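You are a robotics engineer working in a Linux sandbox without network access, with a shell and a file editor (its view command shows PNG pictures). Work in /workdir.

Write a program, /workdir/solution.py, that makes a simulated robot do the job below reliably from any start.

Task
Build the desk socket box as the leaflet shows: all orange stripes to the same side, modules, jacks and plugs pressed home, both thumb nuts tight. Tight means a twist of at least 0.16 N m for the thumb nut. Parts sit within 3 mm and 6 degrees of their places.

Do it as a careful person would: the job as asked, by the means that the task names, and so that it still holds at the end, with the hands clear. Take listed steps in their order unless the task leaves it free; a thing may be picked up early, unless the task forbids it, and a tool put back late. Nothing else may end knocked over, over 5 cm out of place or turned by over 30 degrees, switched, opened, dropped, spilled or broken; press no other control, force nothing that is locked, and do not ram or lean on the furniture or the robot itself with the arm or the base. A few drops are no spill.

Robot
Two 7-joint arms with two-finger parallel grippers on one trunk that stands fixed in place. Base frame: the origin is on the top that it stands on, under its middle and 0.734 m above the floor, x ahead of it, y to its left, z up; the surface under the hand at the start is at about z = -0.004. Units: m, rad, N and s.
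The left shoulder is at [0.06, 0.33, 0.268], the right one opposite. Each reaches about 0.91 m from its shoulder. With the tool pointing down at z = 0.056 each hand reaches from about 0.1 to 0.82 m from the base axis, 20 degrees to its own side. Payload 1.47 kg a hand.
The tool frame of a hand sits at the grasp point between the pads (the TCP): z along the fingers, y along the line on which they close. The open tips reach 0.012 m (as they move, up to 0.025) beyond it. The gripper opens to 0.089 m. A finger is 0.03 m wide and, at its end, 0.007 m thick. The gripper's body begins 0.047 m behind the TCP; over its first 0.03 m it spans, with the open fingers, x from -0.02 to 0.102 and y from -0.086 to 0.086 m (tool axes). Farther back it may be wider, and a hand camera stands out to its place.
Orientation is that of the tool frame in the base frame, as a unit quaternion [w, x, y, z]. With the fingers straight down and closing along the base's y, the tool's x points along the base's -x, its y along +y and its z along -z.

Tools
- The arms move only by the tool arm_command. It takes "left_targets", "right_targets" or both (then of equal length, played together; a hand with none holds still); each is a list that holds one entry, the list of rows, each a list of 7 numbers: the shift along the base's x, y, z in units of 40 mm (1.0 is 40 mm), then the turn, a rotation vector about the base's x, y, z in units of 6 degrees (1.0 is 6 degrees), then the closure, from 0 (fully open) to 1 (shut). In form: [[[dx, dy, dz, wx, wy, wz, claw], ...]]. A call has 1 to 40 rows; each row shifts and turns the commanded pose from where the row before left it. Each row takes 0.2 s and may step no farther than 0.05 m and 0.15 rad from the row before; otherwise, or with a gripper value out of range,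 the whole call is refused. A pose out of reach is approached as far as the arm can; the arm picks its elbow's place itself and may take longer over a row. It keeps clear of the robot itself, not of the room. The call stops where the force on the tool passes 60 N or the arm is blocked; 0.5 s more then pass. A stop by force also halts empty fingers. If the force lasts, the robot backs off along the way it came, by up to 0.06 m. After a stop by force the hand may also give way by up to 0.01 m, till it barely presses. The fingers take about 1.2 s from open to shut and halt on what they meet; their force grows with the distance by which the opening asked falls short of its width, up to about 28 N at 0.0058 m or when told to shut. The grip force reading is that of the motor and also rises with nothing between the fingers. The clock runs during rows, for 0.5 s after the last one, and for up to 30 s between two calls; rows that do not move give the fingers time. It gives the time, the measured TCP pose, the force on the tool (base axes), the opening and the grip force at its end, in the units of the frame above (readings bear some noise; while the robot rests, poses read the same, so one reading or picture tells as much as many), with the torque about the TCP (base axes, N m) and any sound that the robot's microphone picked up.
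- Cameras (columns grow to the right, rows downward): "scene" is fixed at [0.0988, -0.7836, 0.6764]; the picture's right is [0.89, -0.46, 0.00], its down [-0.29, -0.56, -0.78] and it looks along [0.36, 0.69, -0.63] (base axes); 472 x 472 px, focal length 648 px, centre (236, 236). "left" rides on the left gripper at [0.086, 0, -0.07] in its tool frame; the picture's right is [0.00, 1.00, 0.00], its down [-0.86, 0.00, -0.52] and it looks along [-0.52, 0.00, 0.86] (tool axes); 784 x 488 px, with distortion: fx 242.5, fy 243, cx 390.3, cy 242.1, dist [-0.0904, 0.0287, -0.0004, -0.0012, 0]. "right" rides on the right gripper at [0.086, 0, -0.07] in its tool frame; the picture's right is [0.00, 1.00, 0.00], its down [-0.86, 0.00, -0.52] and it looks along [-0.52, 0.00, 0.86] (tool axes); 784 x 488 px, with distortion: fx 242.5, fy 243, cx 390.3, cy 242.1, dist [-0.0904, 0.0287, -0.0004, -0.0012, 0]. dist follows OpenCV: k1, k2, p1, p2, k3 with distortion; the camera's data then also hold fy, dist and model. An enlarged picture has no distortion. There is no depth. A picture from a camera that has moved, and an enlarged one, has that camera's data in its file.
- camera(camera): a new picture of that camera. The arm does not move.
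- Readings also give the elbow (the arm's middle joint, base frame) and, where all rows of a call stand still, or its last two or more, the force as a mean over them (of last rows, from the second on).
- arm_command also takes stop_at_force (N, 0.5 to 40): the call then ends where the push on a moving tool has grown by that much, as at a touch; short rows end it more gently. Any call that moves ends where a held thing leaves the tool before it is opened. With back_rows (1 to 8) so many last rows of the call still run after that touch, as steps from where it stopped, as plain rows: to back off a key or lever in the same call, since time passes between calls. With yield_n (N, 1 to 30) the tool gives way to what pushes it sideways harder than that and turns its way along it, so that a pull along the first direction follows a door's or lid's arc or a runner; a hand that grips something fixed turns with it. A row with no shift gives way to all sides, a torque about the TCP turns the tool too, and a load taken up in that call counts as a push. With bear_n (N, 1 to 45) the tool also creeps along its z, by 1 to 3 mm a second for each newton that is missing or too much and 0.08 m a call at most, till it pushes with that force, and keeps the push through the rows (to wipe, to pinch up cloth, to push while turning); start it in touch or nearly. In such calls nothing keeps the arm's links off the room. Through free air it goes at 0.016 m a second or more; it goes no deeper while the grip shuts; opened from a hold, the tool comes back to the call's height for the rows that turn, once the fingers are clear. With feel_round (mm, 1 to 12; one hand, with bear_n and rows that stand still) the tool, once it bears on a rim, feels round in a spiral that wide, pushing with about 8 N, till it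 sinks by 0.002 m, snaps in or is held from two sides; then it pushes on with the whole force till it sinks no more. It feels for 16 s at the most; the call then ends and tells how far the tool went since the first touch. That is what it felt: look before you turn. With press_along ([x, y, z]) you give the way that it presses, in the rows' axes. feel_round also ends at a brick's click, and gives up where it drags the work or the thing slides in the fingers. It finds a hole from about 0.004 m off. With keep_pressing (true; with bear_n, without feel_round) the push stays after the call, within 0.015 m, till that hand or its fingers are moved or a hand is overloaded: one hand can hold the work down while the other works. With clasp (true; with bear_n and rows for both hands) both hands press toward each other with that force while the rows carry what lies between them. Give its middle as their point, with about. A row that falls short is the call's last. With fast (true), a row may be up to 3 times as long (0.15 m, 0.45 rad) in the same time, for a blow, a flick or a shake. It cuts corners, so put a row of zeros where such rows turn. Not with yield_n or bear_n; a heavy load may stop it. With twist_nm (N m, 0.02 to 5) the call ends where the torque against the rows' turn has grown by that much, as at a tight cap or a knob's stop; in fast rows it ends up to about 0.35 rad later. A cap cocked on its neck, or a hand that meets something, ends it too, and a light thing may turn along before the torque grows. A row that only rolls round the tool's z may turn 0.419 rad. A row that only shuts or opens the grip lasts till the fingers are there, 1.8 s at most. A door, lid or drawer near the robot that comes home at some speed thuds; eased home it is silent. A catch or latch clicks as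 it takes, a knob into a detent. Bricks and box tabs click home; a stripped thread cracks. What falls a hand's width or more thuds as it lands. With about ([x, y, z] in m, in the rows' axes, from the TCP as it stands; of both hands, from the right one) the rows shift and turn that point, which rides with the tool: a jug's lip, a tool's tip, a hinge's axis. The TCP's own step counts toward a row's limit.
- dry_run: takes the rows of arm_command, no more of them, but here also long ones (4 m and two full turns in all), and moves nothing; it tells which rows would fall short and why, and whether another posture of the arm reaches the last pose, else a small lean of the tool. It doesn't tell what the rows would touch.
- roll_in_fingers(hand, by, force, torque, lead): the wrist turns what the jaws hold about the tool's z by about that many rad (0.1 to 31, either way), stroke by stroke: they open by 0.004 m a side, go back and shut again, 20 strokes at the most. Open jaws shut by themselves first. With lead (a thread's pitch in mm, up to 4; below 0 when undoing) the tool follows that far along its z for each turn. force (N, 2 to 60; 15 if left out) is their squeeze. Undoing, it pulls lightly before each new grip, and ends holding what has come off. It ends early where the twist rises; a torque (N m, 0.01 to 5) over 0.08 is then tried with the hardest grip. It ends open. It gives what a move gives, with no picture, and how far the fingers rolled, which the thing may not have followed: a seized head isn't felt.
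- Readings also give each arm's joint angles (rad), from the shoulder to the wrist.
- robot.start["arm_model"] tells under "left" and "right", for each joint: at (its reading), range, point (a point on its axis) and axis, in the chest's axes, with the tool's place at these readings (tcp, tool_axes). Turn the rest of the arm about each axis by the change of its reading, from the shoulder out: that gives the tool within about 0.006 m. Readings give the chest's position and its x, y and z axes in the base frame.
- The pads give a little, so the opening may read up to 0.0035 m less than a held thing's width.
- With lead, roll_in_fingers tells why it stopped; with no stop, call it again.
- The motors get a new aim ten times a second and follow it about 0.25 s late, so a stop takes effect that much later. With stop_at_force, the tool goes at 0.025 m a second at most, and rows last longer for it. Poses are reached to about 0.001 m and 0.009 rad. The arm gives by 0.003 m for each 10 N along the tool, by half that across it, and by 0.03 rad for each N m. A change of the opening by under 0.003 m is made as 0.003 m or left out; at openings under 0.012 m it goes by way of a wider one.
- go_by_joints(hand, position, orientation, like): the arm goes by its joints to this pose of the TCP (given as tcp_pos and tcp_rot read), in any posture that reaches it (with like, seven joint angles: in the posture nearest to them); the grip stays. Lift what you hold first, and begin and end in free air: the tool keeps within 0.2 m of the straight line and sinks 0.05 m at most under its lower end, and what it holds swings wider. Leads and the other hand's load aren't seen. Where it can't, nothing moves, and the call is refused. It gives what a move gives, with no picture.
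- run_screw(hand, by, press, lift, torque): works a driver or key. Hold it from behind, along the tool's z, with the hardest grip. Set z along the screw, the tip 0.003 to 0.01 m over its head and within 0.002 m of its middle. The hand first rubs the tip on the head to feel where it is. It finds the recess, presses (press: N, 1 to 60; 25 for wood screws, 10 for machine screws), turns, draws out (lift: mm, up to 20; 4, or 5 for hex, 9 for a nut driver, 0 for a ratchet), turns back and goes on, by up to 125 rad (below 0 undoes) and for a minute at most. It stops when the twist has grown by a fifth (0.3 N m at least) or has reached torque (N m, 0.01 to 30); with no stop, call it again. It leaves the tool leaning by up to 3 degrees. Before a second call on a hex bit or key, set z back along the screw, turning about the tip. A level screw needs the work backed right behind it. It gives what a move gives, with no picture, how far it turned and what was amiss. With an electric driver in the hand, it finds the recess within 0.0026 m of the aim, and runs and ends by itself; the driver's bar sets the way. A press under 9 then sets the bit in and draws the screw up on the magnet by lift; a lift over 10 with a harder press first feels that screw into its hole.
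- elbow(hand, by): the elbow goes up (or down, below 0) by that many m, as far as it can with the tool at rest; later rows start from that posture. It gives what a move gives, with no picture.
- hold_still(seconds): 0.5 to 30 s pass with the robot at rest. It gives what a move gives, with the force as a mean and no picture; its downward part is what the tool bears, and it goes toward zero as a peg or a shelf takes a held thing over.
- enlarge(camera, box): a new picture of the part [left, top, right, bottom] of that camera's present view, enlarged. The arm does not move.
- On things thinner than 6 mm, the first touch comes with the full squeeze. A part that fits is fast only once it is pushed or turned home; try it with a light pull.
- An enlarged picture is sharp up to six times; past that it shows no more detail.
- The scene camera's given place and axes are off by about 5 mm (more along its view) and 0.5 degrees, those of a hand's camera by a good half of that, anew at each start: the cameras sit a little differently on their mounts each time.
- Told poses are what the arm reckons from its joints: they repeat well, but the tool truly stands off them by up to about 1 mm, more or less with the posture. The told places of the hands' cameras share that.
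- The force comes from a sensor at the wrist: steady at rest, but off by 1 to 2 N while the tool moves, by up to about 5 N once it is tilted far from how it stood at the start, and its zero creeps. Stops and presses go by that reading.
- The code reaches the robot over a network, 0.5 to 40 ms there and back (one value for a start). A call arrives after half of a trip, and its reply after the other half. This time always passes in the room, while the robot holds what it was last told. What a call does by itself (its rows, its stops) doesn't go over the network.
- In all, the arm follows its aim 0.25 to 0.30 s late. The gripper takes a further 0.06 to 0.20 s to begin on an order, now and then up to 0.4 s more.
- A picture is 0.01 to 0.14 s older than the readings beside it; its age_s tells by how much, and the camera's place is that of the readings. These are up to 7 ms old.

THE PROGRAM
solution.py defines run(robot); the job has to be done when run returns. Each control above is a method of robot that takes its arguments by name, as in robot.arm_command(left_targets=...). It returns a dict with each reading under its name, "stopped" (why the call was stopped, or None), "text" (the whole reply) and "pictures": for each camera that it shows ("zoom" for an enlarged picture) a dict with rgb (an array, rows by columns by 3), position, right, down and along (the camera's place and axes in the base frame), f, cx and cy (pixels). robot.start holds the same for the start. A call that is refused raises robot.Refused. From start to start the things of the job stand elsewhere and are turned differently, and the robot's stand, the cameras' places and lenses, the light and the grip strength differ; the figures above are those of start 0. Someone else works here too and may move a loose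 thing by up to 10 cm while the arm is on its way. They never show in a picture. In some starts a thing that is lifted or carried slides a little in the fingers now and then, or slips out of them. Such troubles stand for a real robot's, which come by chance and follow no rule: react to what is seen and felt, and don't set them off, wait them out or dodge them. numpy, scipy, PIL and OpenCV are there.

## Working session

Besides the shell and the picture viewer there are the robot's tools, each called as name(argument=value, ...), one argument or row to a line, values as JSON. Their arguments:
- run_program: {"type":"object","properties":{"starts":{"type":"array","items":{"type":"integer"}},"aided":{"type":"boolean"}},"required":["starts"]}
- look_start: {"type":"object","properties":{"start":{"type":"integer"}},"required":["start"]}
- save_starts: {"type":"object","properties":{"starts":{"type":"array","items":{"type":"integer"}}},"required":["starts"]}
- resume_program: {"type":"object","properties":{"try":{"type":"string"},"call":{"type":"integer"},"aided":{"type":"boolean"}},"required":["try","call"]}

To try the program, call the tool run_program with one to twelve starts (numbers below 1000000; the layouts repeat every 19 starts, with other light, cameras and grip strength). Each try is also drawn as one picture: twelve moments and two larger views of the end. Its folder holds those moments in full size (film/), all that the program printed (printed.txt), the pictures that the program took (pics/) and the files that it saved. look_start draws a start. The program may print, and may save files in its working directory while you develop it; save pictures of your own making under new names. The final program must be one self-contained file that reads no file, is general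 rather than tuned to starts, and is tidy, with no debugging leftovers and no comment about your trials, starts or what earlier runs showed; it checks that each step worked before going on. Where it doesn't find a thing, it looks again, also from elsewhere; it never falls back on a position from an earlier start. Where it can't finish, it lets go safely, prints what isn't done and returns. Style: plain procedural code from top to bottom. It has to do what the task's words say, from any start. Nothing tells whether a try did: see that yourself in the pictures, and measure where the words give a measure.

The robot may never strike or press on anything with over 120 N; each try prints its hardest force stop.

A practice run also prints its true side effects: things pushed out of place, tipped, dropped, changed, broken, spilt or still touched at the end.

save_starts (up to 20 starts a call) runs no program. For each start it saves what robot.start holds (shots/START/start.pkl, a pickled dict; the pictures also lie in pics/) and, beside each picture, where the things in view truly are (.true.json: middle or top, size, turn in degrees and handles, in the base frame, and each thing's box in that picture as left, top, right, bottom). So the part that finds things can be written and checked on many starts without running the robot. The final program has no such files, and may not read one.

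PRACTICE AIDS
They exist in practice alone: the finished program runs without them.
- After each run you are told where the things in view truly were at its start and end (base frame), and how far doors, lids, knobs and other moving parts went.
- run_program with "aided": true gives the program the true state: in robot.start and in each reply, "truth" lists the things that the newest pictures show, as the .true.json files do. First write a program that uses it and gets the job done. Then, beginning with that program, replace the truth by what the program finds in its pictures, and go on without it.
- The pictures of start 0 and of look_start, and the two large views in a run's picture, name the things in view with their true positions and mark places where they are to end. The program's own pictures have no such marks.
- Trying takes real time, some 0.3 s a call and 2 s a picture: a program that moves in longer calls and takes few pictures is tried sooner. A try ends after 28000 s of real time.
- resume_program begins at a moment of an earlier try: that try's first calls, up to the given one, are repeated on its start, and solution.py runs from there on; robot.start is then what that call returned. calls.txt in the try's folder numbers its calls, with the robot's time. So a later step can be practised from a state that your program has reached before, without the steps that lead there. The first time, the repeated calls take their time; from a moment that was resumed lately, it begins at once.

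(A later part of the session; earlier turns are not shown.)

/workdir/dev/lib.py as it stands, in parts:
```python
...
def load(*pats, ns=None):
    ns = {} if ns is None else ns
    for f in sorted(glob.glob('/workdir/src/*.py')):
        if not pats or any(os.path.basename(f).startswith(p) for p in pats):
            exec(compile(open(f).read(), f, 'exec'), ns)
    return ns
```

```bash
cd /workdir; cat dev/base0.py dev/lib.py dev/ba.py dev/ba1.py dev/ba2.py
```

```text
import numpy as np, cv2, pickle
from scipy.spatial.transform import Rotation as Rot
S = {}
def quat_R(q): return Rot.from_quat([q[1], q[2], q[3], q[0]]).as_matrix()
def R_quat(R):
    q = Rot.from_matrix(R).as_quat(); return [float(q[3]), float(q[0]), float(q[1]), float(q[2])]
def rv(v): return Rot.from_rotvec(v).as_matrix()
def Rz(a): return rv([0, 0, a])
DOWN = np.diag([-1., 1, -1])
def down(yaw, lean=0.0): return Rz(yaw) @ DOWN @ rv([0, lean, 0])
def note(r):
    for h in ("left", "right"):
        if h + "_tcp_pos" in r:
            S[h] = dict(p=np.array(r[h + "_tcp_pos"]), R=quat_R(r[h + "_tcp_rot"]), f=np.array(r[h + "_force"]), m=np.array(r[h + "_moment"]), w=r[h + "_gripper_width"], q=r[h + "_joint angles"], claw=S.get(h, {}).get("claw", 0.0), gf=r[h+"_grip_force"])
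    if r.get("truth"): S["truth"] = r["truth"]
    S["last"] = r
    return r
def rows_to(h, p, R, claw=None, step=0.045, turn=0.14, extra=0):
    d = np.array(p) - S[h]["p"]; w = Rot.from_matrix(R @ S[h]["R"].T).as_rotvec()
    n = int(max(1, np.ceil(np.linalg.norm(d) / step), np.ceil(np.linalg.norm(w) / turn)))
    if claw is not None: S[h]["claw"] = claw
    c = float(S[h]["claw"])
    return [[*map(float, d / n / 0.04), *map(float, w / n / np.radians(6)), c]] * n + [[0,0,0,0,0,0,c]] * extra
def cmd(h, rows, **k):
    return note(S["robot"].arm_command(**{h + "_targets": [rows]}, **k))
def move(h, p, R=None, claw=None, step=0.045, turn=0.14, extra=0, **k):
    rows = rows_to(h, p, S[h]["R"] if R is None else R, claw, step, turn, extra)
    for i in range(0, len(rows), 40): r = cmd(h, rows[i:i + 40], **k)
    return r
def grip(h, claw):
    S[h]["claw"] = claw
    return cmd(h, [[0, 0, 0, 0, 0, 0, float(claw)]])
CAM_P = np.array([0.086, 0, -0.07]); 
CAM_R = np.array([[0, 1, 0], [-0.8566, 0, -0.516], [-0.516, 0, 0.8566]]).T
def zoom(h, X, half):
    s = S[h]; c = (s["R"] @ CAM_R).T @ (np.array(X) - s["p"] - s["R"] @ CAM_P)
    u = cv2.projectPoints(c[None], np.zeros(3), np.zeros(3), np.array([[242.5, 0, 390.3], [0, 243, 242.1], [0, 0, 1]]), np.array([-0.0904, 0.0287, -0.0004, -0.0012, 0]))[0].ravel()
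    hh = half / c[2] * 242.5; ww = hh * 784 / 488
    box = [max(0, u[0] - ww), max(0, u[1] - hh), min(784, u[0] + ww), min(488, u[1] + hh)]
    r = S["robot"].enlarge(camera=h, box=[int(round(b)) for b in box])
    if r.get("truth"): S["truth"] = r["truth"]
    return r["pictures"]["zoom"]
def begin(robot):
    S["robot"] = robot; note(robot.start)
def show(h, t=""):
    s = S[h]; print(t, h, np.round(s["p"], 4), np.round(Rot.from_matrix(s["R"] @ DOWN.T).as_rotvec(degrees=True), 2), "f", s["f"], "m", s["m"], "w", s["w"], "gf", s["gf"], "q", s["q"], S["last"].get("stopped"), S["last"].get("time"))
import glob, os
def load(*pats, ns=None):
    ns = {} if ns is None else ns
    for f in sorted(glob.glob('/workdir/src/*.py')):
        if not pats or any(os.path.basename(f).startswith(p) for p in pats):
            exec(compile(open(f).read(), f, 'exec'), ns)
    return ns
import sys; sys.path.insert(0,'/workdir/dev')
import lib, pickle, time; lib.load('00','10','20','30',ns=globals())
from scipy.optimize import least_squares
def tip_of(w): return 0.012+np.sqrt(.055**2-(w/2-.00895)**2)-.04204
P0=dict(f_y=0.,f_tip=0.,f_far=-15.,f_out=7.,f_near=16.,f_cx=15.1,f_cz=-0.9,
 h_x=145.,h_y=33.,h_z=45.5,h_sx=142.,h_sy=-29.,h_sh=2.5,h_p=47.,h_bx=20.5,h_by=20.5,h_c=1.6,h_pz=2.5,h_st=155.,
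 m_b=20.,m_z=26.,m_sx=20.2,m_sy=-19.3,m_sh=2.0,m_bev=0.4,m_p=22.5,
 s_y=2.,s_r=2.25,s_c=1.1, d_x=10.5,d_y=2.,d_hx=7.5,d_hy=8.3,d_c=1.,u_y=8.,u_hx=6.2,u_hy=2.6,u_c=1.,u2_y=-4.,u2_hx=4.4,u2_hy=1.5,r_x=9.,r_y0=-9.3,r_y1=15.5,
 j_bx=7.25,j_by=8.,j_z=16.,j_hx=8.5,j_hy=9.5,j_bev=.6,j_bb=.3,j_top=24.,
 c_x0=-10.,c_x1=24.,c_y=33.,c_r=3.9,c_bev=.3,
 t_x=18.,t_y=13.,t_z=19.,t_bev=2.5,a_x=20.,a_y=15.,a_z=19.,a_bev=2.5,p_r=2.,p_x=9.5,l_x=10.,l_y=5.,l_top=47.,l_bev=1.5,l_lx=7.,l_ly=3.3)
def fingers(P,w):
    tip=tip_of(w)/MM; dark=contrast('black','desk'); E=[]
    for s in(-1,1):
        y=s*(w/2/MM+P['f_y']); yo=s*(w/2/MM+P['f_out'])
        E.append(edge((-11,y,tip+P['f_tip']),(11,y,tip+P['f_tip']),-s*Y,Z,dark,0,True))
        E.append(edge((P['f_far'],y,tip-4),(P['f_far'],y,tip-34),-s*Y,-X,dark,0,True))
        E.append(edge((P['f_near'],yo,tip-5),(P['f_near'],yo,tip-18),X,s*Y,dark,0,True))
        E.append(edge((P['f_cx'],y+s*2.7,tip+P['f_cz']),(P['f_cx'],y+s*6.3,tip+P['f_cz']),X,Z,dark,0,True,3))
    return shape_of(2,dict(edges=E))
def housing(P):
    z=P['h_z']
    return shape_of(8,block(186,38,(0,P['h_pz']),'black',weight=.7),block(P['h_x'],P['h_y'],(P['h_pz'],z),'steel',.4,weight=.7),
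      marking((0,P['h_sy']),(P['h_sx'],P['h_sh']),z,'orange','steel',weight=1.5),
      *[opening(((i-2.5)*P['h_p'],0),(P['h_bx'],P['h_by']),z,P['h_c'],'steel','steel',weight=.7) for i in range(6)],
      *[block((s*P['h_st']-3,s*P['h_st']+3),3,(3,54),'steel',3,weight=.4) for s in(-1,1)])
def module(P,paint,kind):
    ps=[block(P['m_b'],P['m_b'],(0,P['m_z']),'black',weight=.7),block(P['m_p'],P['m_p'],(P['m_z'],32),paint,P['m_bev']),marking((0,P['m_sy']),(P['m_sx'],P['m_sh']),32,'orange',paint,weight=1.5)]
    if kind=='socket': ps+=[opening((s*9.5,P['s_y']),P['s_r'],32,P['s_c'],'hole',paint,8) for s in(-1,1)]
    if kind=='data': ps+=[opening((s*P['d_x'],P['d_y']),(P['d_hx'],P['d_hy']),32,P['d_c'],'hole',paint) for s in(-1,1)]
    if kind=='usb': ps+=[opening((0,P['u_y']),(P['u_hx'],P['u_hy']),32,P['u_c'],'hole',paint),opening((0,P['u2_y']),(P['u2_hx'],P['u2_hy']),32,P['u_c'],'hole',paint)]
    if kind=='switch': ps+=[block(P['r_x'],(P['r_y0'],P['r_y1']),(32,35),'red',.8,'white')]
    return shape_of(4,*ps)
def jack(P,paint): return shape_of(2,block(P['j_bx'],P['j_by'],(0,P['j_z']),paint,P['j_bb']),block(P['j_hx'],P['j_hy'],(P['j_z'],P['j_top']),paint,P['j_bev']))
def cap(P): return shape_of(4,block((P['c_x0'],P['c_x1']),P['c_y'],(0,40),'black',P['c_bev']),marking((0,0),P['c_r'],40,'hole','black',12,2))
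def plug(P,k,paint,top): return shape_of(3,block(P[k+'_x'],P[k+'_y'],(P[k+'_z'],top),paint,P[k+'_bev']),*[block((s*P['p_x']-P['p_r'],s*P['p_x']+P['p_r']),P['p_r'],(0,21),'steel',P['p_r'],weight=.5) for s in(-1,1)])
def light(P): return shape_of(2,block(P['l_x'],P['l_y'],(12,P['l_top']),'green',P['l_bev']),block(P['l_lx'],P['l_ly'],(46,48),'white',.4,'green'))
def draw(view,shape,t,gain=1.4,col=(0,255,0),im=None):
    if im is None: im=np.clip(view['levels'][0][...,::-1]*gain,0,255).astype(np.uint8).copy()
    s=edge_samples(view,shape,t,t[:3,3],shape['spacing']/2)
    for p in s['pixels']: cv2.circle(im,tuple(np.rint(p*4).astype(int)),4,col,-1,cv2.LINE_AA,2)
    return im
def observe(view,shape,t,gate):
    s=edge_samples(view,shape,t,t[:3,3],shape['spacing'])
    if len(s['pixels'])<4: return None
    o,st=edge_offsets(view,s,gate,shape['spacing']); e=shape['edges']; k=s['edge']
    base=e['a'][k]+(e['b']-e['a'])[k]*s['at'][:,None]
    off=apply(inverse(t),s['points'])-base; offd=off/np.maximum(e['bevel'][k],1e-9)[:,None]
    g=st>0.2
    return dict(k=k[g],at=s['at'][g],offd=offd[g]*(e['bevel'][k][g]>0)[:,None],target=(s['pixels']+o[:,None]*s['normal'])[g],normal=s['normal'][g],w=np.sqrt(s['weight']*np.clip((st-.08)/.3,0,1))[g],scale=s['scale'][g])
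def resid(ob,view,cam,shape,t):
    e=shape['edges'];k=ob['k']
    p=apply(t,e['a'][k]+(e['b']-e['a'])[k]*ob['at'][:,None]+ob['offd']*e['bevel'][k][:,None])
    return ((project(dict(view,camera=cam),p)-ob['target'])*ob['normal']).sum(1)*ob['w']
def tw(v): return pose(turn(v[3:]),v[:3])
exec(open('/workdir/dev/ba.py').read())
P=dict(P0); sets=[]
for s in (8,9,14):
  D=pickle.load(open(f'runs/010_start{s}/data.pkl','rb'))
  for h in('left','right'):
    ds=[d for d in D if d['h']==h]
    Ks=[inverse(pose(d['R'],d['p']))@camera_pose(d['pic']) for d in ds]
    K=pose(Rotation.from_matrix([k[:3,:3] for k in Ks]).mean().as_matrix(),np.mean([k[:3,3] for k in Ks],0))
    fs=[d for d in ds if d['tag']=='finger'][:4]
    fv=[make_view(d['pic'],K) for d in fs]; sh=[fingers(P,d['w']) for d in fs]
    t,sc=search_pose(fv[2],sh[2],np.eye(4),np.zeros(3),np.array([5,5,5,0,0,0])*MM,2*MM,4000)
    t,sc=search_pose(fv[2],sh[2],t,np.zeros(3),np.array([2,2,2,10,10,10])*MM,2*MM,4000)
    t,share=polish_pose(fv,sh,t,np.zeros(3),np.array([4,4,4,8,8,8])*MM,np.eye(4),2*MM,np.array([1,.7,.5,.3,.2])*MM)
    mount=inverse(K)@inverse(t)@K
    print(s,h,'K',np.round(K[:3,3]/MM,2),'mount',np.round(mount[:3,3]/MM,2),np.round(turn_between(np.eye(4),mount)/DEG,2),round(share,2))
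    H=[d for d in ds if d['tag']=='housing']; tr=H[0]['t']
    T=pose(turn(Z*tr['yaw']*DEG),[tr['centre'][0],tr['centre'][1],tr['foot_top_z'][0]]); T0=T
    hv=[make_view(d['pic'],camera_pose(d['pic'])@mount) for d in H]
    for v in hv:
        T,share=fit_pose(v,housing(P),T0,np.array([3,3,3,1,1,20])*MM); print('   ',np.round((T[:3,3]-T0[:3,3])/MM,2),np.round(turn_between(T0,T)/DEG,2),round(share,2))
    sets.append(dict(s=s,h=h,K=K,mount=mount,fs=fs,H=H,T=T,ds=ds))
    if s==8 and h=='left':
        cv2.imwrite('v/a.png',np.vstack([np.hstack([draw(fv[i],sh[i],t) for i in(0,2)]),np.hstack([draw(hv[i],housing(P),T) for i in(1,2)])]))
pickle.dump(sets,open('dev/sets.pkl','wb'))
exec(open('/workdir/dev/ba.py').read())
np.set_printoptions(suppress=True,linewidth=200)
from scipy.sparse import lil_matrix
sets=pickle.load(open('dev/sets.pkl','rb'))
P=dict(P0,h_z=44,h_x=147,h_sx=144,h_p=48,h_st=157,h_bx=21,h_by=21,h_c=1.5,h_pz=3,h_sy=-28.5,f_tip=-1,f_far=-14.5)
P.update(h_x=148.2,h_sx=145.2,h_st=158.7,h_fs=0.,h_z=43.7)
keys=[k for k in P if k[:2] in('f_','h_') and k not in('f_near','f_cx')]
for S in sets:
    S['fv']=[make_view(d['pic'],S['K']@S['mount']) for d in S['fs']]
    S['hv']=[make_view(d['pic'],camera_pose(d['pic'])@S['mount']) for d in S['H']]
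    S['told']=[camera_pose(d['pic']) for d in S['H']]
    S['dv']=[np.eye(4) for d in S['H']]
    tr=S['H'][0]['t']; S['T']=pose(S['T'][:3,:3],[tr['centre'][0],tr['centre'][1],tr['foot_top_z'][0]])
SV=np.array([.4*MM]*3+[.06*DEG]*3)
for it,gate in enumerate(np.array([1.5,1,1,.7,.7,.5,.5,.4,.4]+[.3]*12)*MM):
    hs=housing(P)
    for S in sets:
        for v in S['fv']: v['camera']=S['K']@S['mount']; v['f']=v.setdefault('f0',v['f'])*(1+P['h_fs']/100)
        for v,c,dv in zip(S['hv'],S['told'],S['dv']): v['camera']=c@dv@S['mount']; v['f']=v.setdefault('f0',v['f'])*(1+P['h_fs']/100)
        S['fo']=[observe(v,fingers(P,d['w']),np.eye(4),min(gate,1*MM)) for v,d in zip(S['fv'],S['fs'])]
        S['ho']=[observe(v,hs,S['T'],gate) for v in S['hv']]
    # linearise
    nP=len(keys); idx=nP; cols={}
    for S in sets:
        S['im']=idx; idx+=6; S['iT']=idx; idx+=4; S['iv']=idx; idx+=6*len(S['H'])
    A=np.zeros((idx,idx)); b=np.zeros(idx); tot=[]
    hsP=[housing(dict(P,**{k:P[k]+.05})) if k[0]=='h' else None for k in keys]
    def add(r,J,c,noise):
        w=1/(1+(r/noise)**2)**1.5/noise**2; A[np.ix_(c,c)]+=J.T*w@J; b[c]-=J.T*w@r
    for S in sets:
        for v,d,ob in zip(S['fv'],S['fs'],S['fo']):
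            f=lambda P_,m: resid(ob,v,S['K']@S['mount']@tw(m),fingers(P_,d['w']),np.eye(4))
            r=f(P,np.zeros(6)); J=[];c=[]
            for i,k in enumerate(keys):
                if k[0]=='f': J.append((f(dict(P,**{k:P[k]+.05}),np.zeros(6))-r)/.05); c.append(i)
            for i in range(6): J.append((f(P,np.eye(6)[i]*1e-5)-r)/1e-5); c.append(S['im']+i)
            add(r,np.array(J).T,c,max(.8,.4*min(gate,MM)*np.median(ob['scale']))); tot.append(('f',np.median(abs(r))))
        for n,(v,ob) in enumerate(zip(S['hv'],S['ho'])):
            def f(sh=hs,m=np.zeros(6),dv=np.zeros(6),t=np.zeros(4),fs=0): return resid(ob,dict(v,f=v['f']*(1+fs/100)),S['told'][n]@S['dv'][n]@tw(dv)@S['mount']@tw(m),sh,S['T']@tw(np.r_[t[:3],0,0,t[3]]))
            r=f(); J=[];c=[]
            for i,k in enumerate(keys):
                if k[0]=='h': J.append((f(sh=hsP[i],fs=.05*(k=='h_fs'))-r)/.05); c.append(i)
            for i in range(6):
                J.append((f(m=np.eye(6)[i]*1e-5)-r)/1e-5); c.append(S['im']+i)
                J.append((f(dv=np.eye(6)[i]*1e-5)-r)/1e-5); c.append(S['iv']+6*n+i)
                k=S['iv']+6*n+i; cur=np.r_[S['dv'][n][:3,3],turn_between(np.eye(4),S['dv'][n])][i]; A[k,k]+=SV[i]**-2; b[k]-=cur*SV[i]**-2
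            for i in range(4): J.append((f(t=np.eye(4)[i]*1e-5)-r)/1e-5); c.append(S['iT']+i)
            add(r,np.array(J).T,c,max(.8,.4*gate*np.median(ob['scale']))); tot.append(('h',np.median(abs(r))))
    A[np.arange(nP),np.arange(nP)]+=.1
    x=np.linalg.solve(A,b)
    for i,k in enumerate(keys): P[k]+=x[i]
    for S in sets:
        S['mount']=S['mount']@tw(x[S['im']:S['im']+6]); t=x[S['iT']:S['iT']+4]; S['T']=S['T']@tw(np.r_[t[:3],0,0,t[3]])
        S['dv']=[dv@tw(x[S['iv']+6*n:S['iv']+6*n+6]) for n,dv in enumerate(S['dv'])]
    if it>19: print(it,[round(np.mean([v for k,v in tot if k==q]),2) for q in 'fh'])
print({k:round(float(P[k]),2) for k in keys})
for S in sets:
    tr=S['H'][0]['t']
    print(S['s'],S['h'],'mount',np.round(S['mount'][:3,3]/MM,2),np.round(turn_between(np.eye(4),S['mount'])/DEG,2),'T',np.round(S['T'][:3,3]/MM,2),tr['centre'],tr['foot_top_z'][0],round(turn_between(np.eye(4),S['T'])[2]/DEG,2),'dv rms',np.round(np.std([np.r_[d[:3,3]/MM,turn_between(np.eye(4),d)/DEG] for d in S['dv']],0),2))
S=sets[0]
cv2.imwrite('v/a.png',np.hstack([draw(S['hv'][i],housing(P),S['T']) for i in(2,5)]))
for S in sets: del S['fv'],S['hv']
pickle.dump((sets,P),open('dev/sets2.pkl','wb'))
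```

View /workdir/start0/pics/000_scene.png

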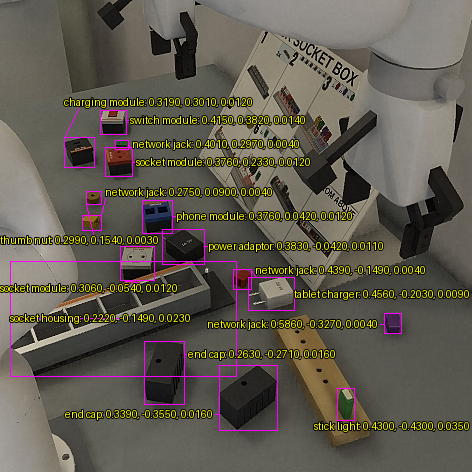

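View /workdir/start0/pics/000_left.png

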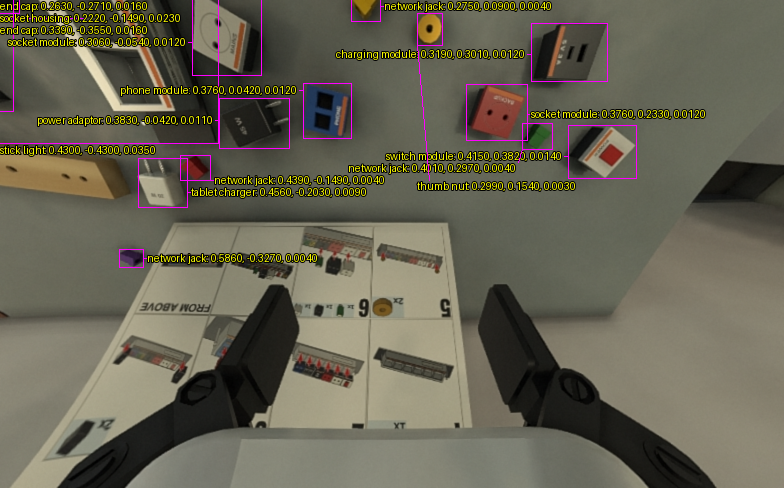

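```bash
cd /workdir; ls shots/3 shots/3/pics; cat shots/3/pics/*left*.true.json | head -c 2500; echo; cat solution.py | tail -60; cat dev/tile.py dev/last.sh; ls runs/010_start8 | head -30
```

```text
shots/3:
pics
start.pkl

shots/3/pics:
000_left.json
000_left.png
000_left.true.json
000_right.json
000_right.png
000_right.true.json
000_scene.json
000_scene.png
000_scene.true.json
{"time_s": 0.0, "things": [{"name": "socket housing", "centre": [0.325, 0.111, 0.021], "size": [0.372, 0.076, 0.054], "yaw": -103.0, "tilt": 0, "foot_top_z": [-0.006, 0.048], "box": [59, 85, 329, 195]}, {"name": "end cap", "centre": [0.09, -0.016, 0.014], "size": [0.035, 0.066, 0.04], "yaw": -25.0, "tilt": 0, "foot_top_z": [-0.006, 0.034], "box": [-24, -102, 18, -77]}, {"name": "end cap", "centre": [0.288, -0.308, 0.014], "size": [0.035, 0.066, 0.04], "yaw": -79.0, "tilt": 0, "foot_top_z": [-0.006, 0.034], "box": [-212, 52, -70, 139]}, {"name": "switch module", "centre": [0.357, 0.688, 0.012], "size": [0.045, 0.045, 0.035], "yaw": 175.0, "tilt": 0, "foot_top_z": [-0.006, 0.029], "box": [545, 151, 593, 185]}, {"name": "socket module", "centre": [0.185, 0.373, 0.01], "size": [0.045, 0.045, 0.032], "yaw": 103.0, "tilt": 0, "foot_top_z": [-0.006, 0.026], "box": [345, -4, 391, 54]}, {"name": "socket module", "centre": [0.453, 0.357, 0.01], "size": [0.045, 0.045, 0.032], "yaw": 134.0, "tilt": 0, "foot_top_z": [-0.006, 0.026], "box": [347, 201, 384, 240]}, {"name": "charging module", "centre": [0.433, 0.138, 0.01], "size": [0.045, 0.045, 0.032], "yaw": 126.0, "tilt": 0, "foot_top_z": [-0.006, 0.026], "box": [221, 191, 264, 229]}, {"name": "data module", "centre": [0.29, 0.613, 0.01], "size": [0.045, 0.045, 0.032], "yaw": -120.0, "tilt": 0, "foot_top_z": [-0.006, 0.026], "box": [511, 96, 564, 145]}, {"name":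 "phone module", "centre": [0.227, 0.248, 0.01], "size": [0.045, 0.045, 0.032], "yaw": 132.0, "tilt": 0, "foot_top_z": [-0.006, 0.026], "box": [249, 38, 304, 96]}, {"name": "network jack", "centre": [0.401, 0.431, 0.002], "size": [0.017, 0.019, 0.024], "yaw": -14.0, "tilt": 85, "foot_top_z": [-0.007, 0.012], "box": [403, 180, 418, 198]}, {"name": "network jack", "centre": [0.29, 0.465, 0.002], "size": [0.017, 0.019, 0.024], "yaw": -28.0, "tilt": 85, "foot_top_z": [-0.007, 0.012], "box": [426, 106, 446, 129]}, {"name": "network jack", "centre": [0.428, -0.18, 0.002], "size": [0.017, 0.019, 0.024], "yaw": -179.0, "tilt": 85, "foot_top_z": [-0.007, 0.012], "box": [67, 199, 95, 214]}, {"name": "network jack", "centre": [0.483, 0.202, 0.002], "size": [0.017, 0.019, 0.024], "yaw": 155.0, "tilt": 85, "foot_top_z": [-0.007, 0.012], "box": [279, 224, 294, 241]}, {"name": "tablet charger", "centre": [0.214, -0.254, 0.007], "size": [0.036, 0.026, 0.061], "yaw": -3.0, "tilt": 90, "foot_top_z": [-0.006, 0.02], "box": [-240, -19, -158, 40]}, {"name": "power adaptor", "centre
    n = int(max(1, np.ceil(np.linalg.norm(d) / step), np.ceil(np.linalg.norm(w) / turn)))
    if claw is not None: S[h]["claw"] = claw
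    c = float(S[h]["claw"])
    return [[*map(float, d / n / 0.04), *map(float, w / n / np.radians(6)), c]] * n + [[0,0,0,0,0,0,c]] * extra
def cmd(h, rows, **k):
    return note(S["robot"].arm_command(**{h + "_targets": [rows]}, **k))
def move(h, p, R=None, claw=None, step=0.045, turn=0.14, extra=0, **k):
    rows = rows_to(h, p, S[h]["R"] if R is None else R, claw, step, turn, extra)
    for i in range(0, len(rows), 40): r = cmd(h, rows[i:i + 40], **k)
    return r
def grip(h, claw):
    S[h]["claw"] = claw
    return cmd(h, [[0, 0, 0, 0, 0, 0, float(claw)]])
CAM_P = np.array([0.086, 0, -0.07]); 
CAM_R = np.array([[0, 1, 0], [-0.8566, 0, -0.516], [-0.516, 0, 0.8566]]).T
def zoom(h, X, half):
    s = S[h]; c = (s["R"] @ CAM_R).T @ (np.array(X) - s["p"] - s["R"] @ CAM_P)
    u = cv2.projectPoints(c[None], np.zeros(3), np.zeros(3), np.array([[242.5, 0, 390.3], [0, 243, 242.1], [0, 0, 1]]), np.array([-0.0904, 0.0287, -0.0004, -0.0012, 0]))[0].ravel()
    hh = half / c[2] * 242.5; ww = hh * 784 / 488
    box = [max(0, u[0] - ww), max(0, u[1] - hh), min(784, u[0] + ww), min(488, u[1] + hh)]
    r = S["robot"].enlarge(camera=h, box=[int(round(b)) for b in box])
    if r.get("truth"): S["truth"] = r["truth"]
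    return r["pictures"]["zoom"]
def begin(robot):
    S["robot"] = robot; note(robot.start)
def show(h, t=""):
    s = S[h]; print(t, h, np.round(s["p"], 4), np.round(Rot.from_matrix(s["R"] @ DOWN.T).as_rotvec(degrees=True), 2), "f", s["f"], "m", s["m"], "w", s["w"], "gf", s["gf"], "q", s["q"], S["last"].get("stopped"), S["last"].get("time"))
def run(robot):
    begin(robot)
    T = S["truth"]; out = []
    def keep(h, pic, tag, t=None):
        out.append(dict(h=h, pic=pic, tag=tag, t=t, w=S[h]["w"], p=S[h]["p"], R=S[h]["R"], q=S[h]["q"]))
    def goto(h, p, R):
        try: note(robot.go_by_joints(hand=h, position=list(map(float, p)), orientation=R_quat(R)))
        except robot.Refused as e: print("refused", str(e)[:80]); return False
        note(robot.hold_still(seconds=0.5)); return True
    def lookat(h, c, yaw, lean, dist, off):
        R = down(yaw, lean)
        d = R @ np.array([-np.sin(off), 0, np.cos(off)])
        return np.array(c) - d * dist - R @ CAM_P, R
    H = [t for t in T if t["name"] == "socket housing"][0]
    for h, o, sg in (("left", "right", -1), ("right", "left", 1)):
        goto(o, [0.2, 0.6 * sg, 0.3], down(np.pi))
        goto(h, [0.2, -0.1 * sg, 0.16], down(np.pi / 2 * sg))
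        for c, boxes in ((0, ([200, 270, 370, 376], [410, 270, 580, 376])), (0.35, ([270, 240, 510, 390],)), (0.7, ([305, 255, 475, 361],)), (0, ([130, 170, 650, 488],))):
            grip(h, c)
            for b in boxes: keep(h, robot.enlarge(camera=h, box=b)["pictures"]["zoom"], "finger")
        a = np.radians(H["yaw"]); u = np.array([np.cos(a), np.sin(a), 0]); c0 = np.array(H["centre"]) + [0, 0, 0.01]
        for s, yaw, lean, dist, off in ((0, np.pi, 0, .26, 0.2), (0, 0.3 * sg, 0, .26, 0.4), (.12, np.pi / 2, 0, .17, .45), (.12, -np.pi / 2, 0, .17, .45), (-.12, np.pi / 2, 0, .17, .45), (-.12, -np.pi / 2, 0, .17, .45), (0, 0.3 * sg, -.45, .24, 0.3), (0.1, np.pi, .4, .2, 0.2), (-0.1, np.pi/2*sg, -.4, .2, 0.3)):
            c = c0 + s * u
            if goto(h, *lookat(h, c, yaw, lean, dist, off)): keep(h, zoom(h, c, 0.12 if s == 0 else 0.06), "housing", H)
            move(h, S[h]["p"] + [0, 0, 0.05])
        for t in T:
            c = np.array(t["centre"])
            if t is H or (c[1] > -0.1) != (h == "left") or c[0] > 0.52 or c[0] < 0.14: continue
            for yaw, dist, off in ((np.pi, .17, 0.1), (np.pi / 2, .2, .6), (-np.pi / 2, .2, .6)):
                if c[0] > 0.4 and yaw == np.pi: yaw = 0.4 * sg
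                if goto(h, *lookat(h, c, yaw, 0, dist, off)): keep(h, zoom(h, c, max(0.028, max(t["size"]) * 0.8)), t["name"], t)
        move(h, S[h]["p"] + [0, 0, 0.15])
    pickle.dump(out, open("data.pkl", "wb"))
import sys, cv2, numpy as np
out=sys.argv[1]; n=int(sys.argv[2]); sc=float(sys.argv[3]); fs=sys.argv[4:]
ims=[cv2.imread(f) for f in fs]
h=max(i.shape[0] for i in ims); w=max(i.shape[1] for i in ims)
t=[]
for f,i in zip(fs,ims):
    c=np.zeros((h,w,3),np.uint8); c[:i.shape[0],:i.shape[1]]=i
    c=cv2.resize(c,None,fx=sc,fy=sc,interpolation=cv2.INTER_AREA if sc<1 else cv2.INTER_CUBIC)
    cv2.putText(c,f.split('/')[-1][:-4],(3,14),0,0.45,(0,255,255),1); t.append(c)
while len(t)%n: t.append(np.zeros_like(t[0]))
cv2.imwrite(out,np.vstack([np.hstack(t[i:i+n]) for i in range(0,len(t),n)]))
ls -d /workdir/runs/*/ | tail -${1:-1}
calls.txt
data.pkl
film
film.png
pics
printed.txt
solution.py
```

View /workdir/v/ov0.png

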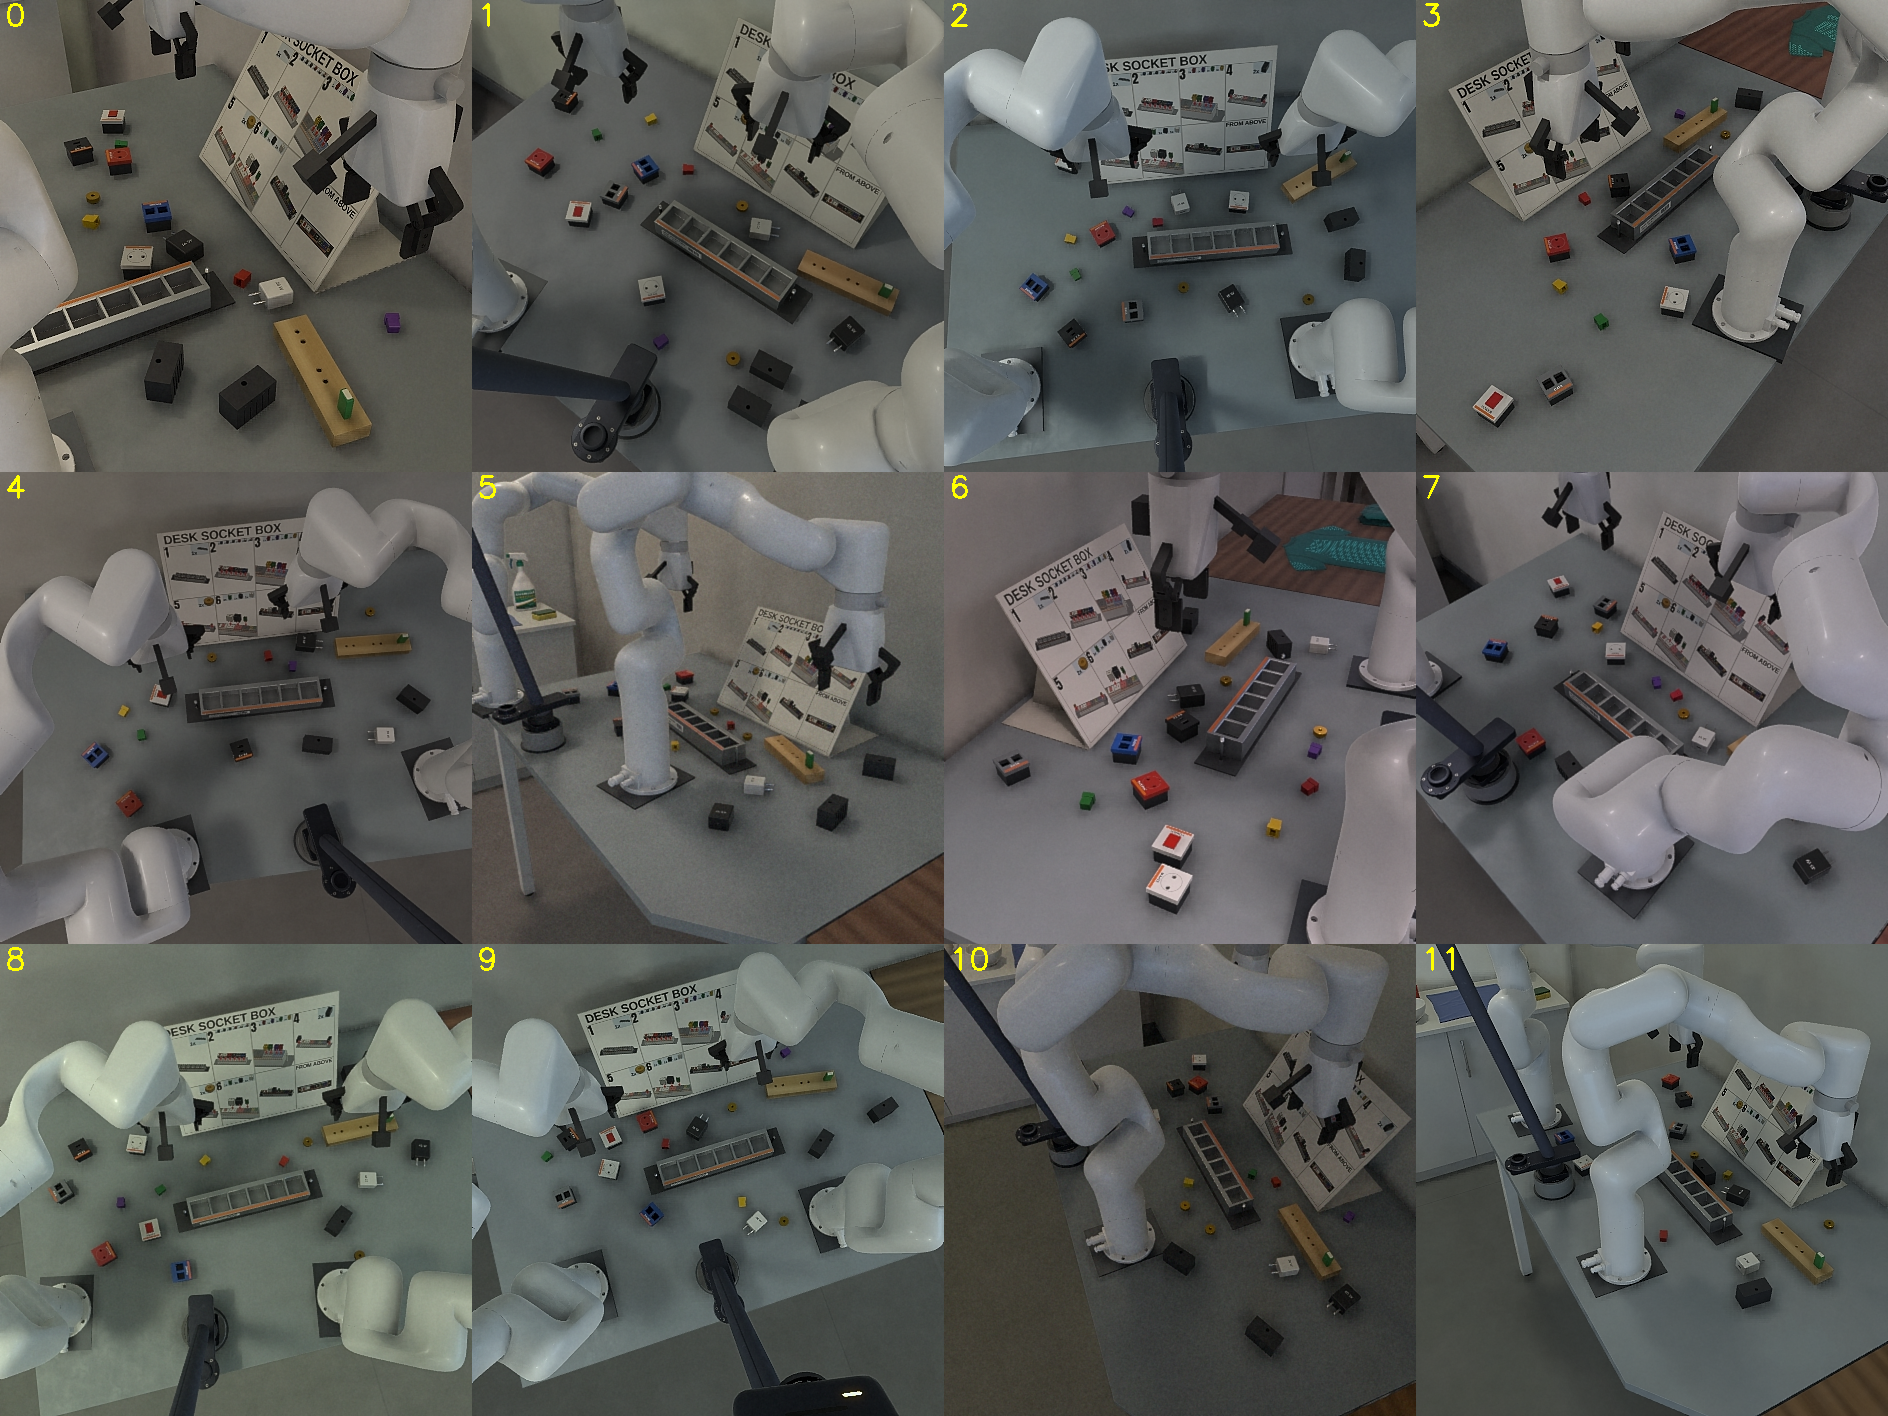

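```bash
cd /workdir; cat dev/ortho.py dev/o2.py dev/tr.py; python3 - <<'E'
import json,glob
names=set()
for f in glob.glob('shots/*/pics/*.true.json'):
    for t in json.load(open(f))['things']: names.add(t['name'])
print(names)
E
```

```text
import sys; sys.path.insert(0,'/workdir/dev')
import lib, pickle; lib.load('00','10','30',ns=globals())
D=pickle.load(open('runs/010_start8/data.pkl','rb'))
def ortho(view,T,z,xr,yr,res):
    xs=np.arange(xr[0],xr[1],res); ys=np.arange(yr[1],yr[0],-res)
    P=np.stack(list(np.meshgrid(xs,ys))+[np.full((len(ys),len(xs)),z)],-1)*MM
    im=colours_at(view,project(view,apply(T,P)))
    im=np.clip(im[...,::-1]*1.4,0,255).astype(np.uint8).copy()
    for x in range(int(np.ceil(xr[0]/5))*5,int(xr[1]),5):
        c=int((x-xr[0])/res); cv2.line(im,(c,0),(c,6),(0,255,255)); 
        if x%10==0: cv2.putText(im,str(x),(c-8,18),0,.35,(0,255,255))
    for y in range(int(np.ceil(yr[0]/5))*5,int(yr[1]),5):
        r=int((yr[1]-y)/res); cv2.line(im,(0,r),(6,r),(0,255,255))
        if y%10==0: cv2.putText(im,str(y),(8,r+4),0,.35,(0,255,255))
    return im
if __name__=='__main__':
  out=[];seen=set()
  for d in D:
    t=d['t']
    if t is None or d['tag']=='housing' or 'jack' in d['tag'] or (d['tag'],tuple(t['centre'])) in seen or t['tilt']>5 or 'stick' in d['tag']: continue
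    seen.add((d['tag'],tuple(t['centre'])))
    v=make_view(d['pic'],camera_pose(d['pic']))
    T=pose(turn(Z*t['yaw']*DEG),[t['centre'][0],t['centre'][1],t['foot_top_z'][0]])
    out.append(ortho(v,T,40 if 'cap' in d['tag'] else 32,(-36,36),(-36,36),0.16))
  while len(out)%4: out.append(out[0]*0)
  cv2.imwrite('v/a.png',np.vstack([np.hstack(out[i:i+4]) for i in range(0,len(out),4)]))
exec(open('dev/ortho.py').read().split("if __name__")[0])
hs=[d for d in D if d['tag']=='housing']
t=hs[0]['t']; T=pose(turn(Z*t['yaw']*DEG),[t['centre'][0],t['centre'][1],t['foot_top_z'][0]])
rows=[]
for d,xr in ((hs[2],(80,200)),(hs[5],(-200,-80))):
    v=make_view(d['pic'],camera_pose(d['pic'])); print(apply(inverse(T),v['camera'][:3,3]))
    rows.append(ortho(v,T,43,xr,(-45,45),0.15))
top=np.hstack(rows)
ims=[]
for s in (8,9,14):
  for d in pickle.load(open(f'runs/010_start{s}/data.pkl','rb')):
    if d['tag'] in('stick light','tablet charger','power adaptor') and s==14: ims.append(cv2.resize(np.clip(d['pic']['rgb'][:,92:692,::-1]*1.4,0,255).astype(np.uint8),(400,325)))
while len(ims)<8: ims.append(ims[0]*0)
cv2.imwrite('v/a.png',np.vstack([top[:,:1600],np.hstack(ims[:4]),np.hstack(ims[4:8])]))
import json, numpy as np, collections
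al=collections.defaultdict(list)
for s in range(19):
    seen={}
    for c in ('scene','left','right'):
        for t in json.load(open(f'shots/{s}/pics/000_{c}.true.json'))['things']:
            seen[(t['name'],tuple(t['centre']))]=t
    cnt=collections.Counter(k[0] for k in seen)
    h=[t for t in seen.values() if t['name']=='socket housing']
    print(s,len(seen),'housing',[(t['centre'],t['yaw']) for t in h], 'light',[(t['centre'],t['yaw']) for t in seen.values() if t['name']=='stick light'])
    for t in seen.values(): al[t['name']].append((s,t))
for n,l in al.items():
    c=np.array([t['centre'] for s,t in l])
    print(n,len(l),'x',c[:,0].min(),c[:,0].max(),'y',c[:,1].min(),c[:,1].max(),'tilts',collections.Counter(t['tilt'] for s,t in l),'sizes',set(tuple(t['size']) for s,t in l), set(k for s,t in l for k in t))
import matplotlib
matplotlib.use('Agg')
import matplotlib.pyplot as plt
plt.figure(figsize=(12,7))
for n,l in al.items():
    c=np.array([t['centre'] for s,t in l]); plt.plot(-c[:,1],c[:,0],'o' if 'module' in n else 'x' if 'jack' in n else 's',label=n,ms=4)
for s,t in al['socket housing']:
    a=np.radians(t['yaw']); d=np.array([np.cos(a),np.sin(a)])*.186; c=np.array(t['centre'][:2]); P=np.array([c-d,c+d]); plt.plot(-P[:,1],P[:,0],'k',lw=.5); plt.text(-P[1,1],P[1,0],str(s))
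plt.plot([-.33,.33],[.06,.06],'ko',ms=30,alpha=.3)
plt.legend(fontsize=7); plt.axis('equal'); plt.grid(); plt.savefig('v/a.png')
{'thumb nut', 'network jack', 'data module', 'charging module', 'end cap', 'switch module', 'socket module', 'power adaptor', 'tablet charger', 'stick light', 'phone module', 'socket housing'}
```

```bash
cd /workdir; python3 - <<'E'
import pickle, numpy as np
np.set_printoptions(suppress=True,precision=4,linewidth=200)
for s in (0,5):
    st=pickle.load(open(f'shots/{s}/start.pkl','rb'))
    print([k for k in st])
    for h in ('left','right'):
        m=st['arm_model'][h]
        print(h,type(m),list(m) if isinstance(m,dict) else '')
        for k,v in m.items(): print(' ',k,v)
    print(st['chest position'],st['left_tcp_pos'],st['left_elbow'])
E
cat runs/010_start8/calls.txt | head -20
```

```text
['stopped', 'text', 'time', 'left_tcp_pos', 'left_tcp_rot', 'left_force', 'left_moment', 'left_gripper_width', 'left_grip_force', 'left_joint angles', 'left_elbow', 'right_tcp_pos', 'right_tcp_rot', 'right_force', 'right_moment', 'right_gripper_width', 'right_grip_force', 'right_joint angles', 'right_elbow', 'chest position', 'chest axes', 'pictures', 'arm_model']
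left <class 'dict'> ['at', 'range', 'point', 'axis', 'slides', 'tcp', 'tool_axes']
  at [0.50405, -0.09529, 0.00559, 2.0731, 0.0007, 1.16309, -2.63196]
  range [[-3.05433, 3.05433], [-2.02458, 2.05949], [-3.05433, 3.05433], [-0.05236, 3.15905], [-3.05433, 3.05433], [-1.65806, 3.10669], [-3.05433, 3.05433]]
  point [[0.06, 0.33, 0.0], [0.06, 0.33, 0.0], [0.0356, 0.3435, 0.2917], [0.0812, 0.318, 0.2967], [0.3826, 0.1496, 0.2323], [0.3826, 0.1496, 0.2323], [0.449, 0.1125, 0.1353]]
  axis [[0.0, 0.0, -1.0], [0.4829, 0.8757, 0.0], [0.0833, -0.0459, -0.9955], [0.4878, 0.8729, 0.0005], [-0.8017, 0.4478, 0.3959], [0.4876, 0.8731, -0.0001], [-0.0005, 0.0005, 1.0]]
  slides [False, False, False, False, False, False, False]
  tcp [0.4491, 0.1124, -0.0145]
  tool_axes [[-1.0, -0.0003, -0.0005], [-0.0003, 1.0, -0.0005], [0.0005, -0.0005, -1.0]]
right <class 'dict'> ['at', 'range', 'point', 'axis', 'slides', 'tcp', 'tool_axes']
  at [-1.06535, -0.31713, 0.80721, 2.10626, 0.23702, 1.26763, 2.78659]
  range [[-3.05433, 3.05433], [-2.02458, 2.05949], [-3.05433, 3.05433], [-0.05236, 3.15905], [-3.05433, 3.05433], [-1.65806, 3.10669], [-3.05433, 3.05433]]
  point [[0.06, -0.33, 0.0], [0.06, -0.33, 0.0], [0.0158, -0.25, 0.2784], [0.0656, -0.2619, 0.2897], [0.3994, -0.3666, 0.2591], [0.3994, -0.3666, 0.2591], [0.4705, -0.3931, 0.162]]
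  axis [[0.0, 0.0, 1.0], [0.8749, 0.4842, 0.0], [-0.151, 0.2729, 0.9501], [0.2727, 0.9354, -0.2253], [0.8942, -0.3328, -0.2994], [0.3484, 0.9373, -0.0013], [-0.0013, -0.0009, -1.0]]
  slides [False, False, False, False, False, False, False]
  tcp [0.4703, -0.3933, 0.0122]
  tool_axes [[-1.0, 0.0009, 0.0013], [0.0009, 1.0, -0.0009], [-0.0013, -0.0009, -1.0]]
[-0.0002, -0.0001, 0.268] [0.4493, 0.1125, 0.2535] [0.0809, 0.318, 0.5651]
['stopped', 'text', 'time', 'left_tcp_pos', 'left_tcp_rot', 'left_force', 'left_moment', 'left_gripper_width', 'left_grip_force', 'left_joint angles', 'left_elbow', 'right_tcp_pos', 'right_tcp_rot', 'right_force', 'right_moment', 'right_gripper_width', 'right_grip_force', 'right_joint angles', 'right_elbow', 'chest position', 'chest axes', 'pictures', 'arm_model']
left <class 'dict'> ['at', 'range', 'point', 'axis', 'slides', 'tcp', 'tool_axes']
  at [0.43738, 0.14748, 0.26494, 1.75632, -0.04084, 1.24407, -2.43055]
  range [[-3.05433, 3.05433], [-2.02458, 2.05949], [-3.05433, 3.05433], [-0.05236, 3.15905], [-3.05433, 3.05433], [-1.65806, 3.10669], [-3.05433, 3.05433]]
  point [[0.06, 0.33, 0.0], [0.06, 0.33, 0.0], [0.099, 0.3118, 0.2899], [0.1386, 0.2781, 0.2824], [0.4049, 0.0522, 0.2454], [0.4049, 0.0522, 0.2454], [0.4623, 0.0026, 0.1484]]
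  axis [[0.0, 0.0, -1.0], [0.4235, 0.9059, 0.0], [-0.1332, 0.0623, -0.9891], [0.6433, 0.7646, -0.0385], [-0.7164, 0.619, 0.322], [0.6538, 0.7567, 0.0001], [0.0008, -0.0008, 1.0]]
  slides [False, False, False, False, False, False, False]
  tcp [0.4622, 0.0027, -0.0014]
  tool_axes [[-1.0, 0.0016, 0.0008], [0.0016, 1.0, 0.0008], [-0.0008, 0.0008, -1.0]]
right <class 'dict'> ['at', 'range', 'point', 'axis', 'slides', 'tcp', 'tool_axes']
  at [-1.21754, -0.25255, 0.05812, 2.1965, 0.01484, 1.19887, 1.97344]
  range [[-3.05433, 3.05433], [-2.02458, 2.05949], [-3.05433, 3.05433], [-0.05236, 3.15905], [-3.05433, 3.05433], [-1.65806, 3.10669], [-3.05433, 3.05433]]
  point [[0.06, -0.33, 0.0], [0.06, -0.33, 0.0], [0.0347, -0.2613, 0.2837], [0.0551, -0.3079, 0.2968], [0.1926, -0.6267, 0.244], [0.1926, -0.6267, 0.244], [0.2223, -0.6964, 0.1469]]
  axis [[0.0, 0.0, 1.0], [0.9383, 0.3459, 0.0], [-0.0864, 0.2344, 0.9683], [0.9173, 0.398, -0.0145], [0.3657, -0.8562, -0.3649], [0.9195, 0.3931, -0.0008], [-0.0013, 0.0011, -1.0]]
  slides [False, False, False, False, False, False, False]
  tcp [0.2221, -0.6963, -0.0029]
  tool_axes [[-1.0, -0.0014, 0.0013], [-0.0014, 1.0, 0.0011], [-0.0013, 0.0011, -1.0]]
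[0.0003, 0.0001, 0.2679] [0.4622, 0.0028, 0.2665] [0.139, 0.278, 0.55]
1 2.7 s go_by_joints
2 3.7 s hold_still
3 9.2 s go_by_joints
4 10.2 s hold_still
5 10.9 s arm_command
6 11.0 s enlarge
7 11.0 s enlarge
8 12.3 s arm_command
9 12.3 s enlarge
10 13.7 s arm_command
11 13.7 s enlarge
12 15.4 s arm_command
13 15.4 s enlarge
14 17.5 s go_by_joints
15 18.6 s hold_still
16 18.6 s enlarge
17 19.5 s arm_command
18 24.1 s go_by_joints
19 25.1 s hold_still
20 25.1 s enlarge
```

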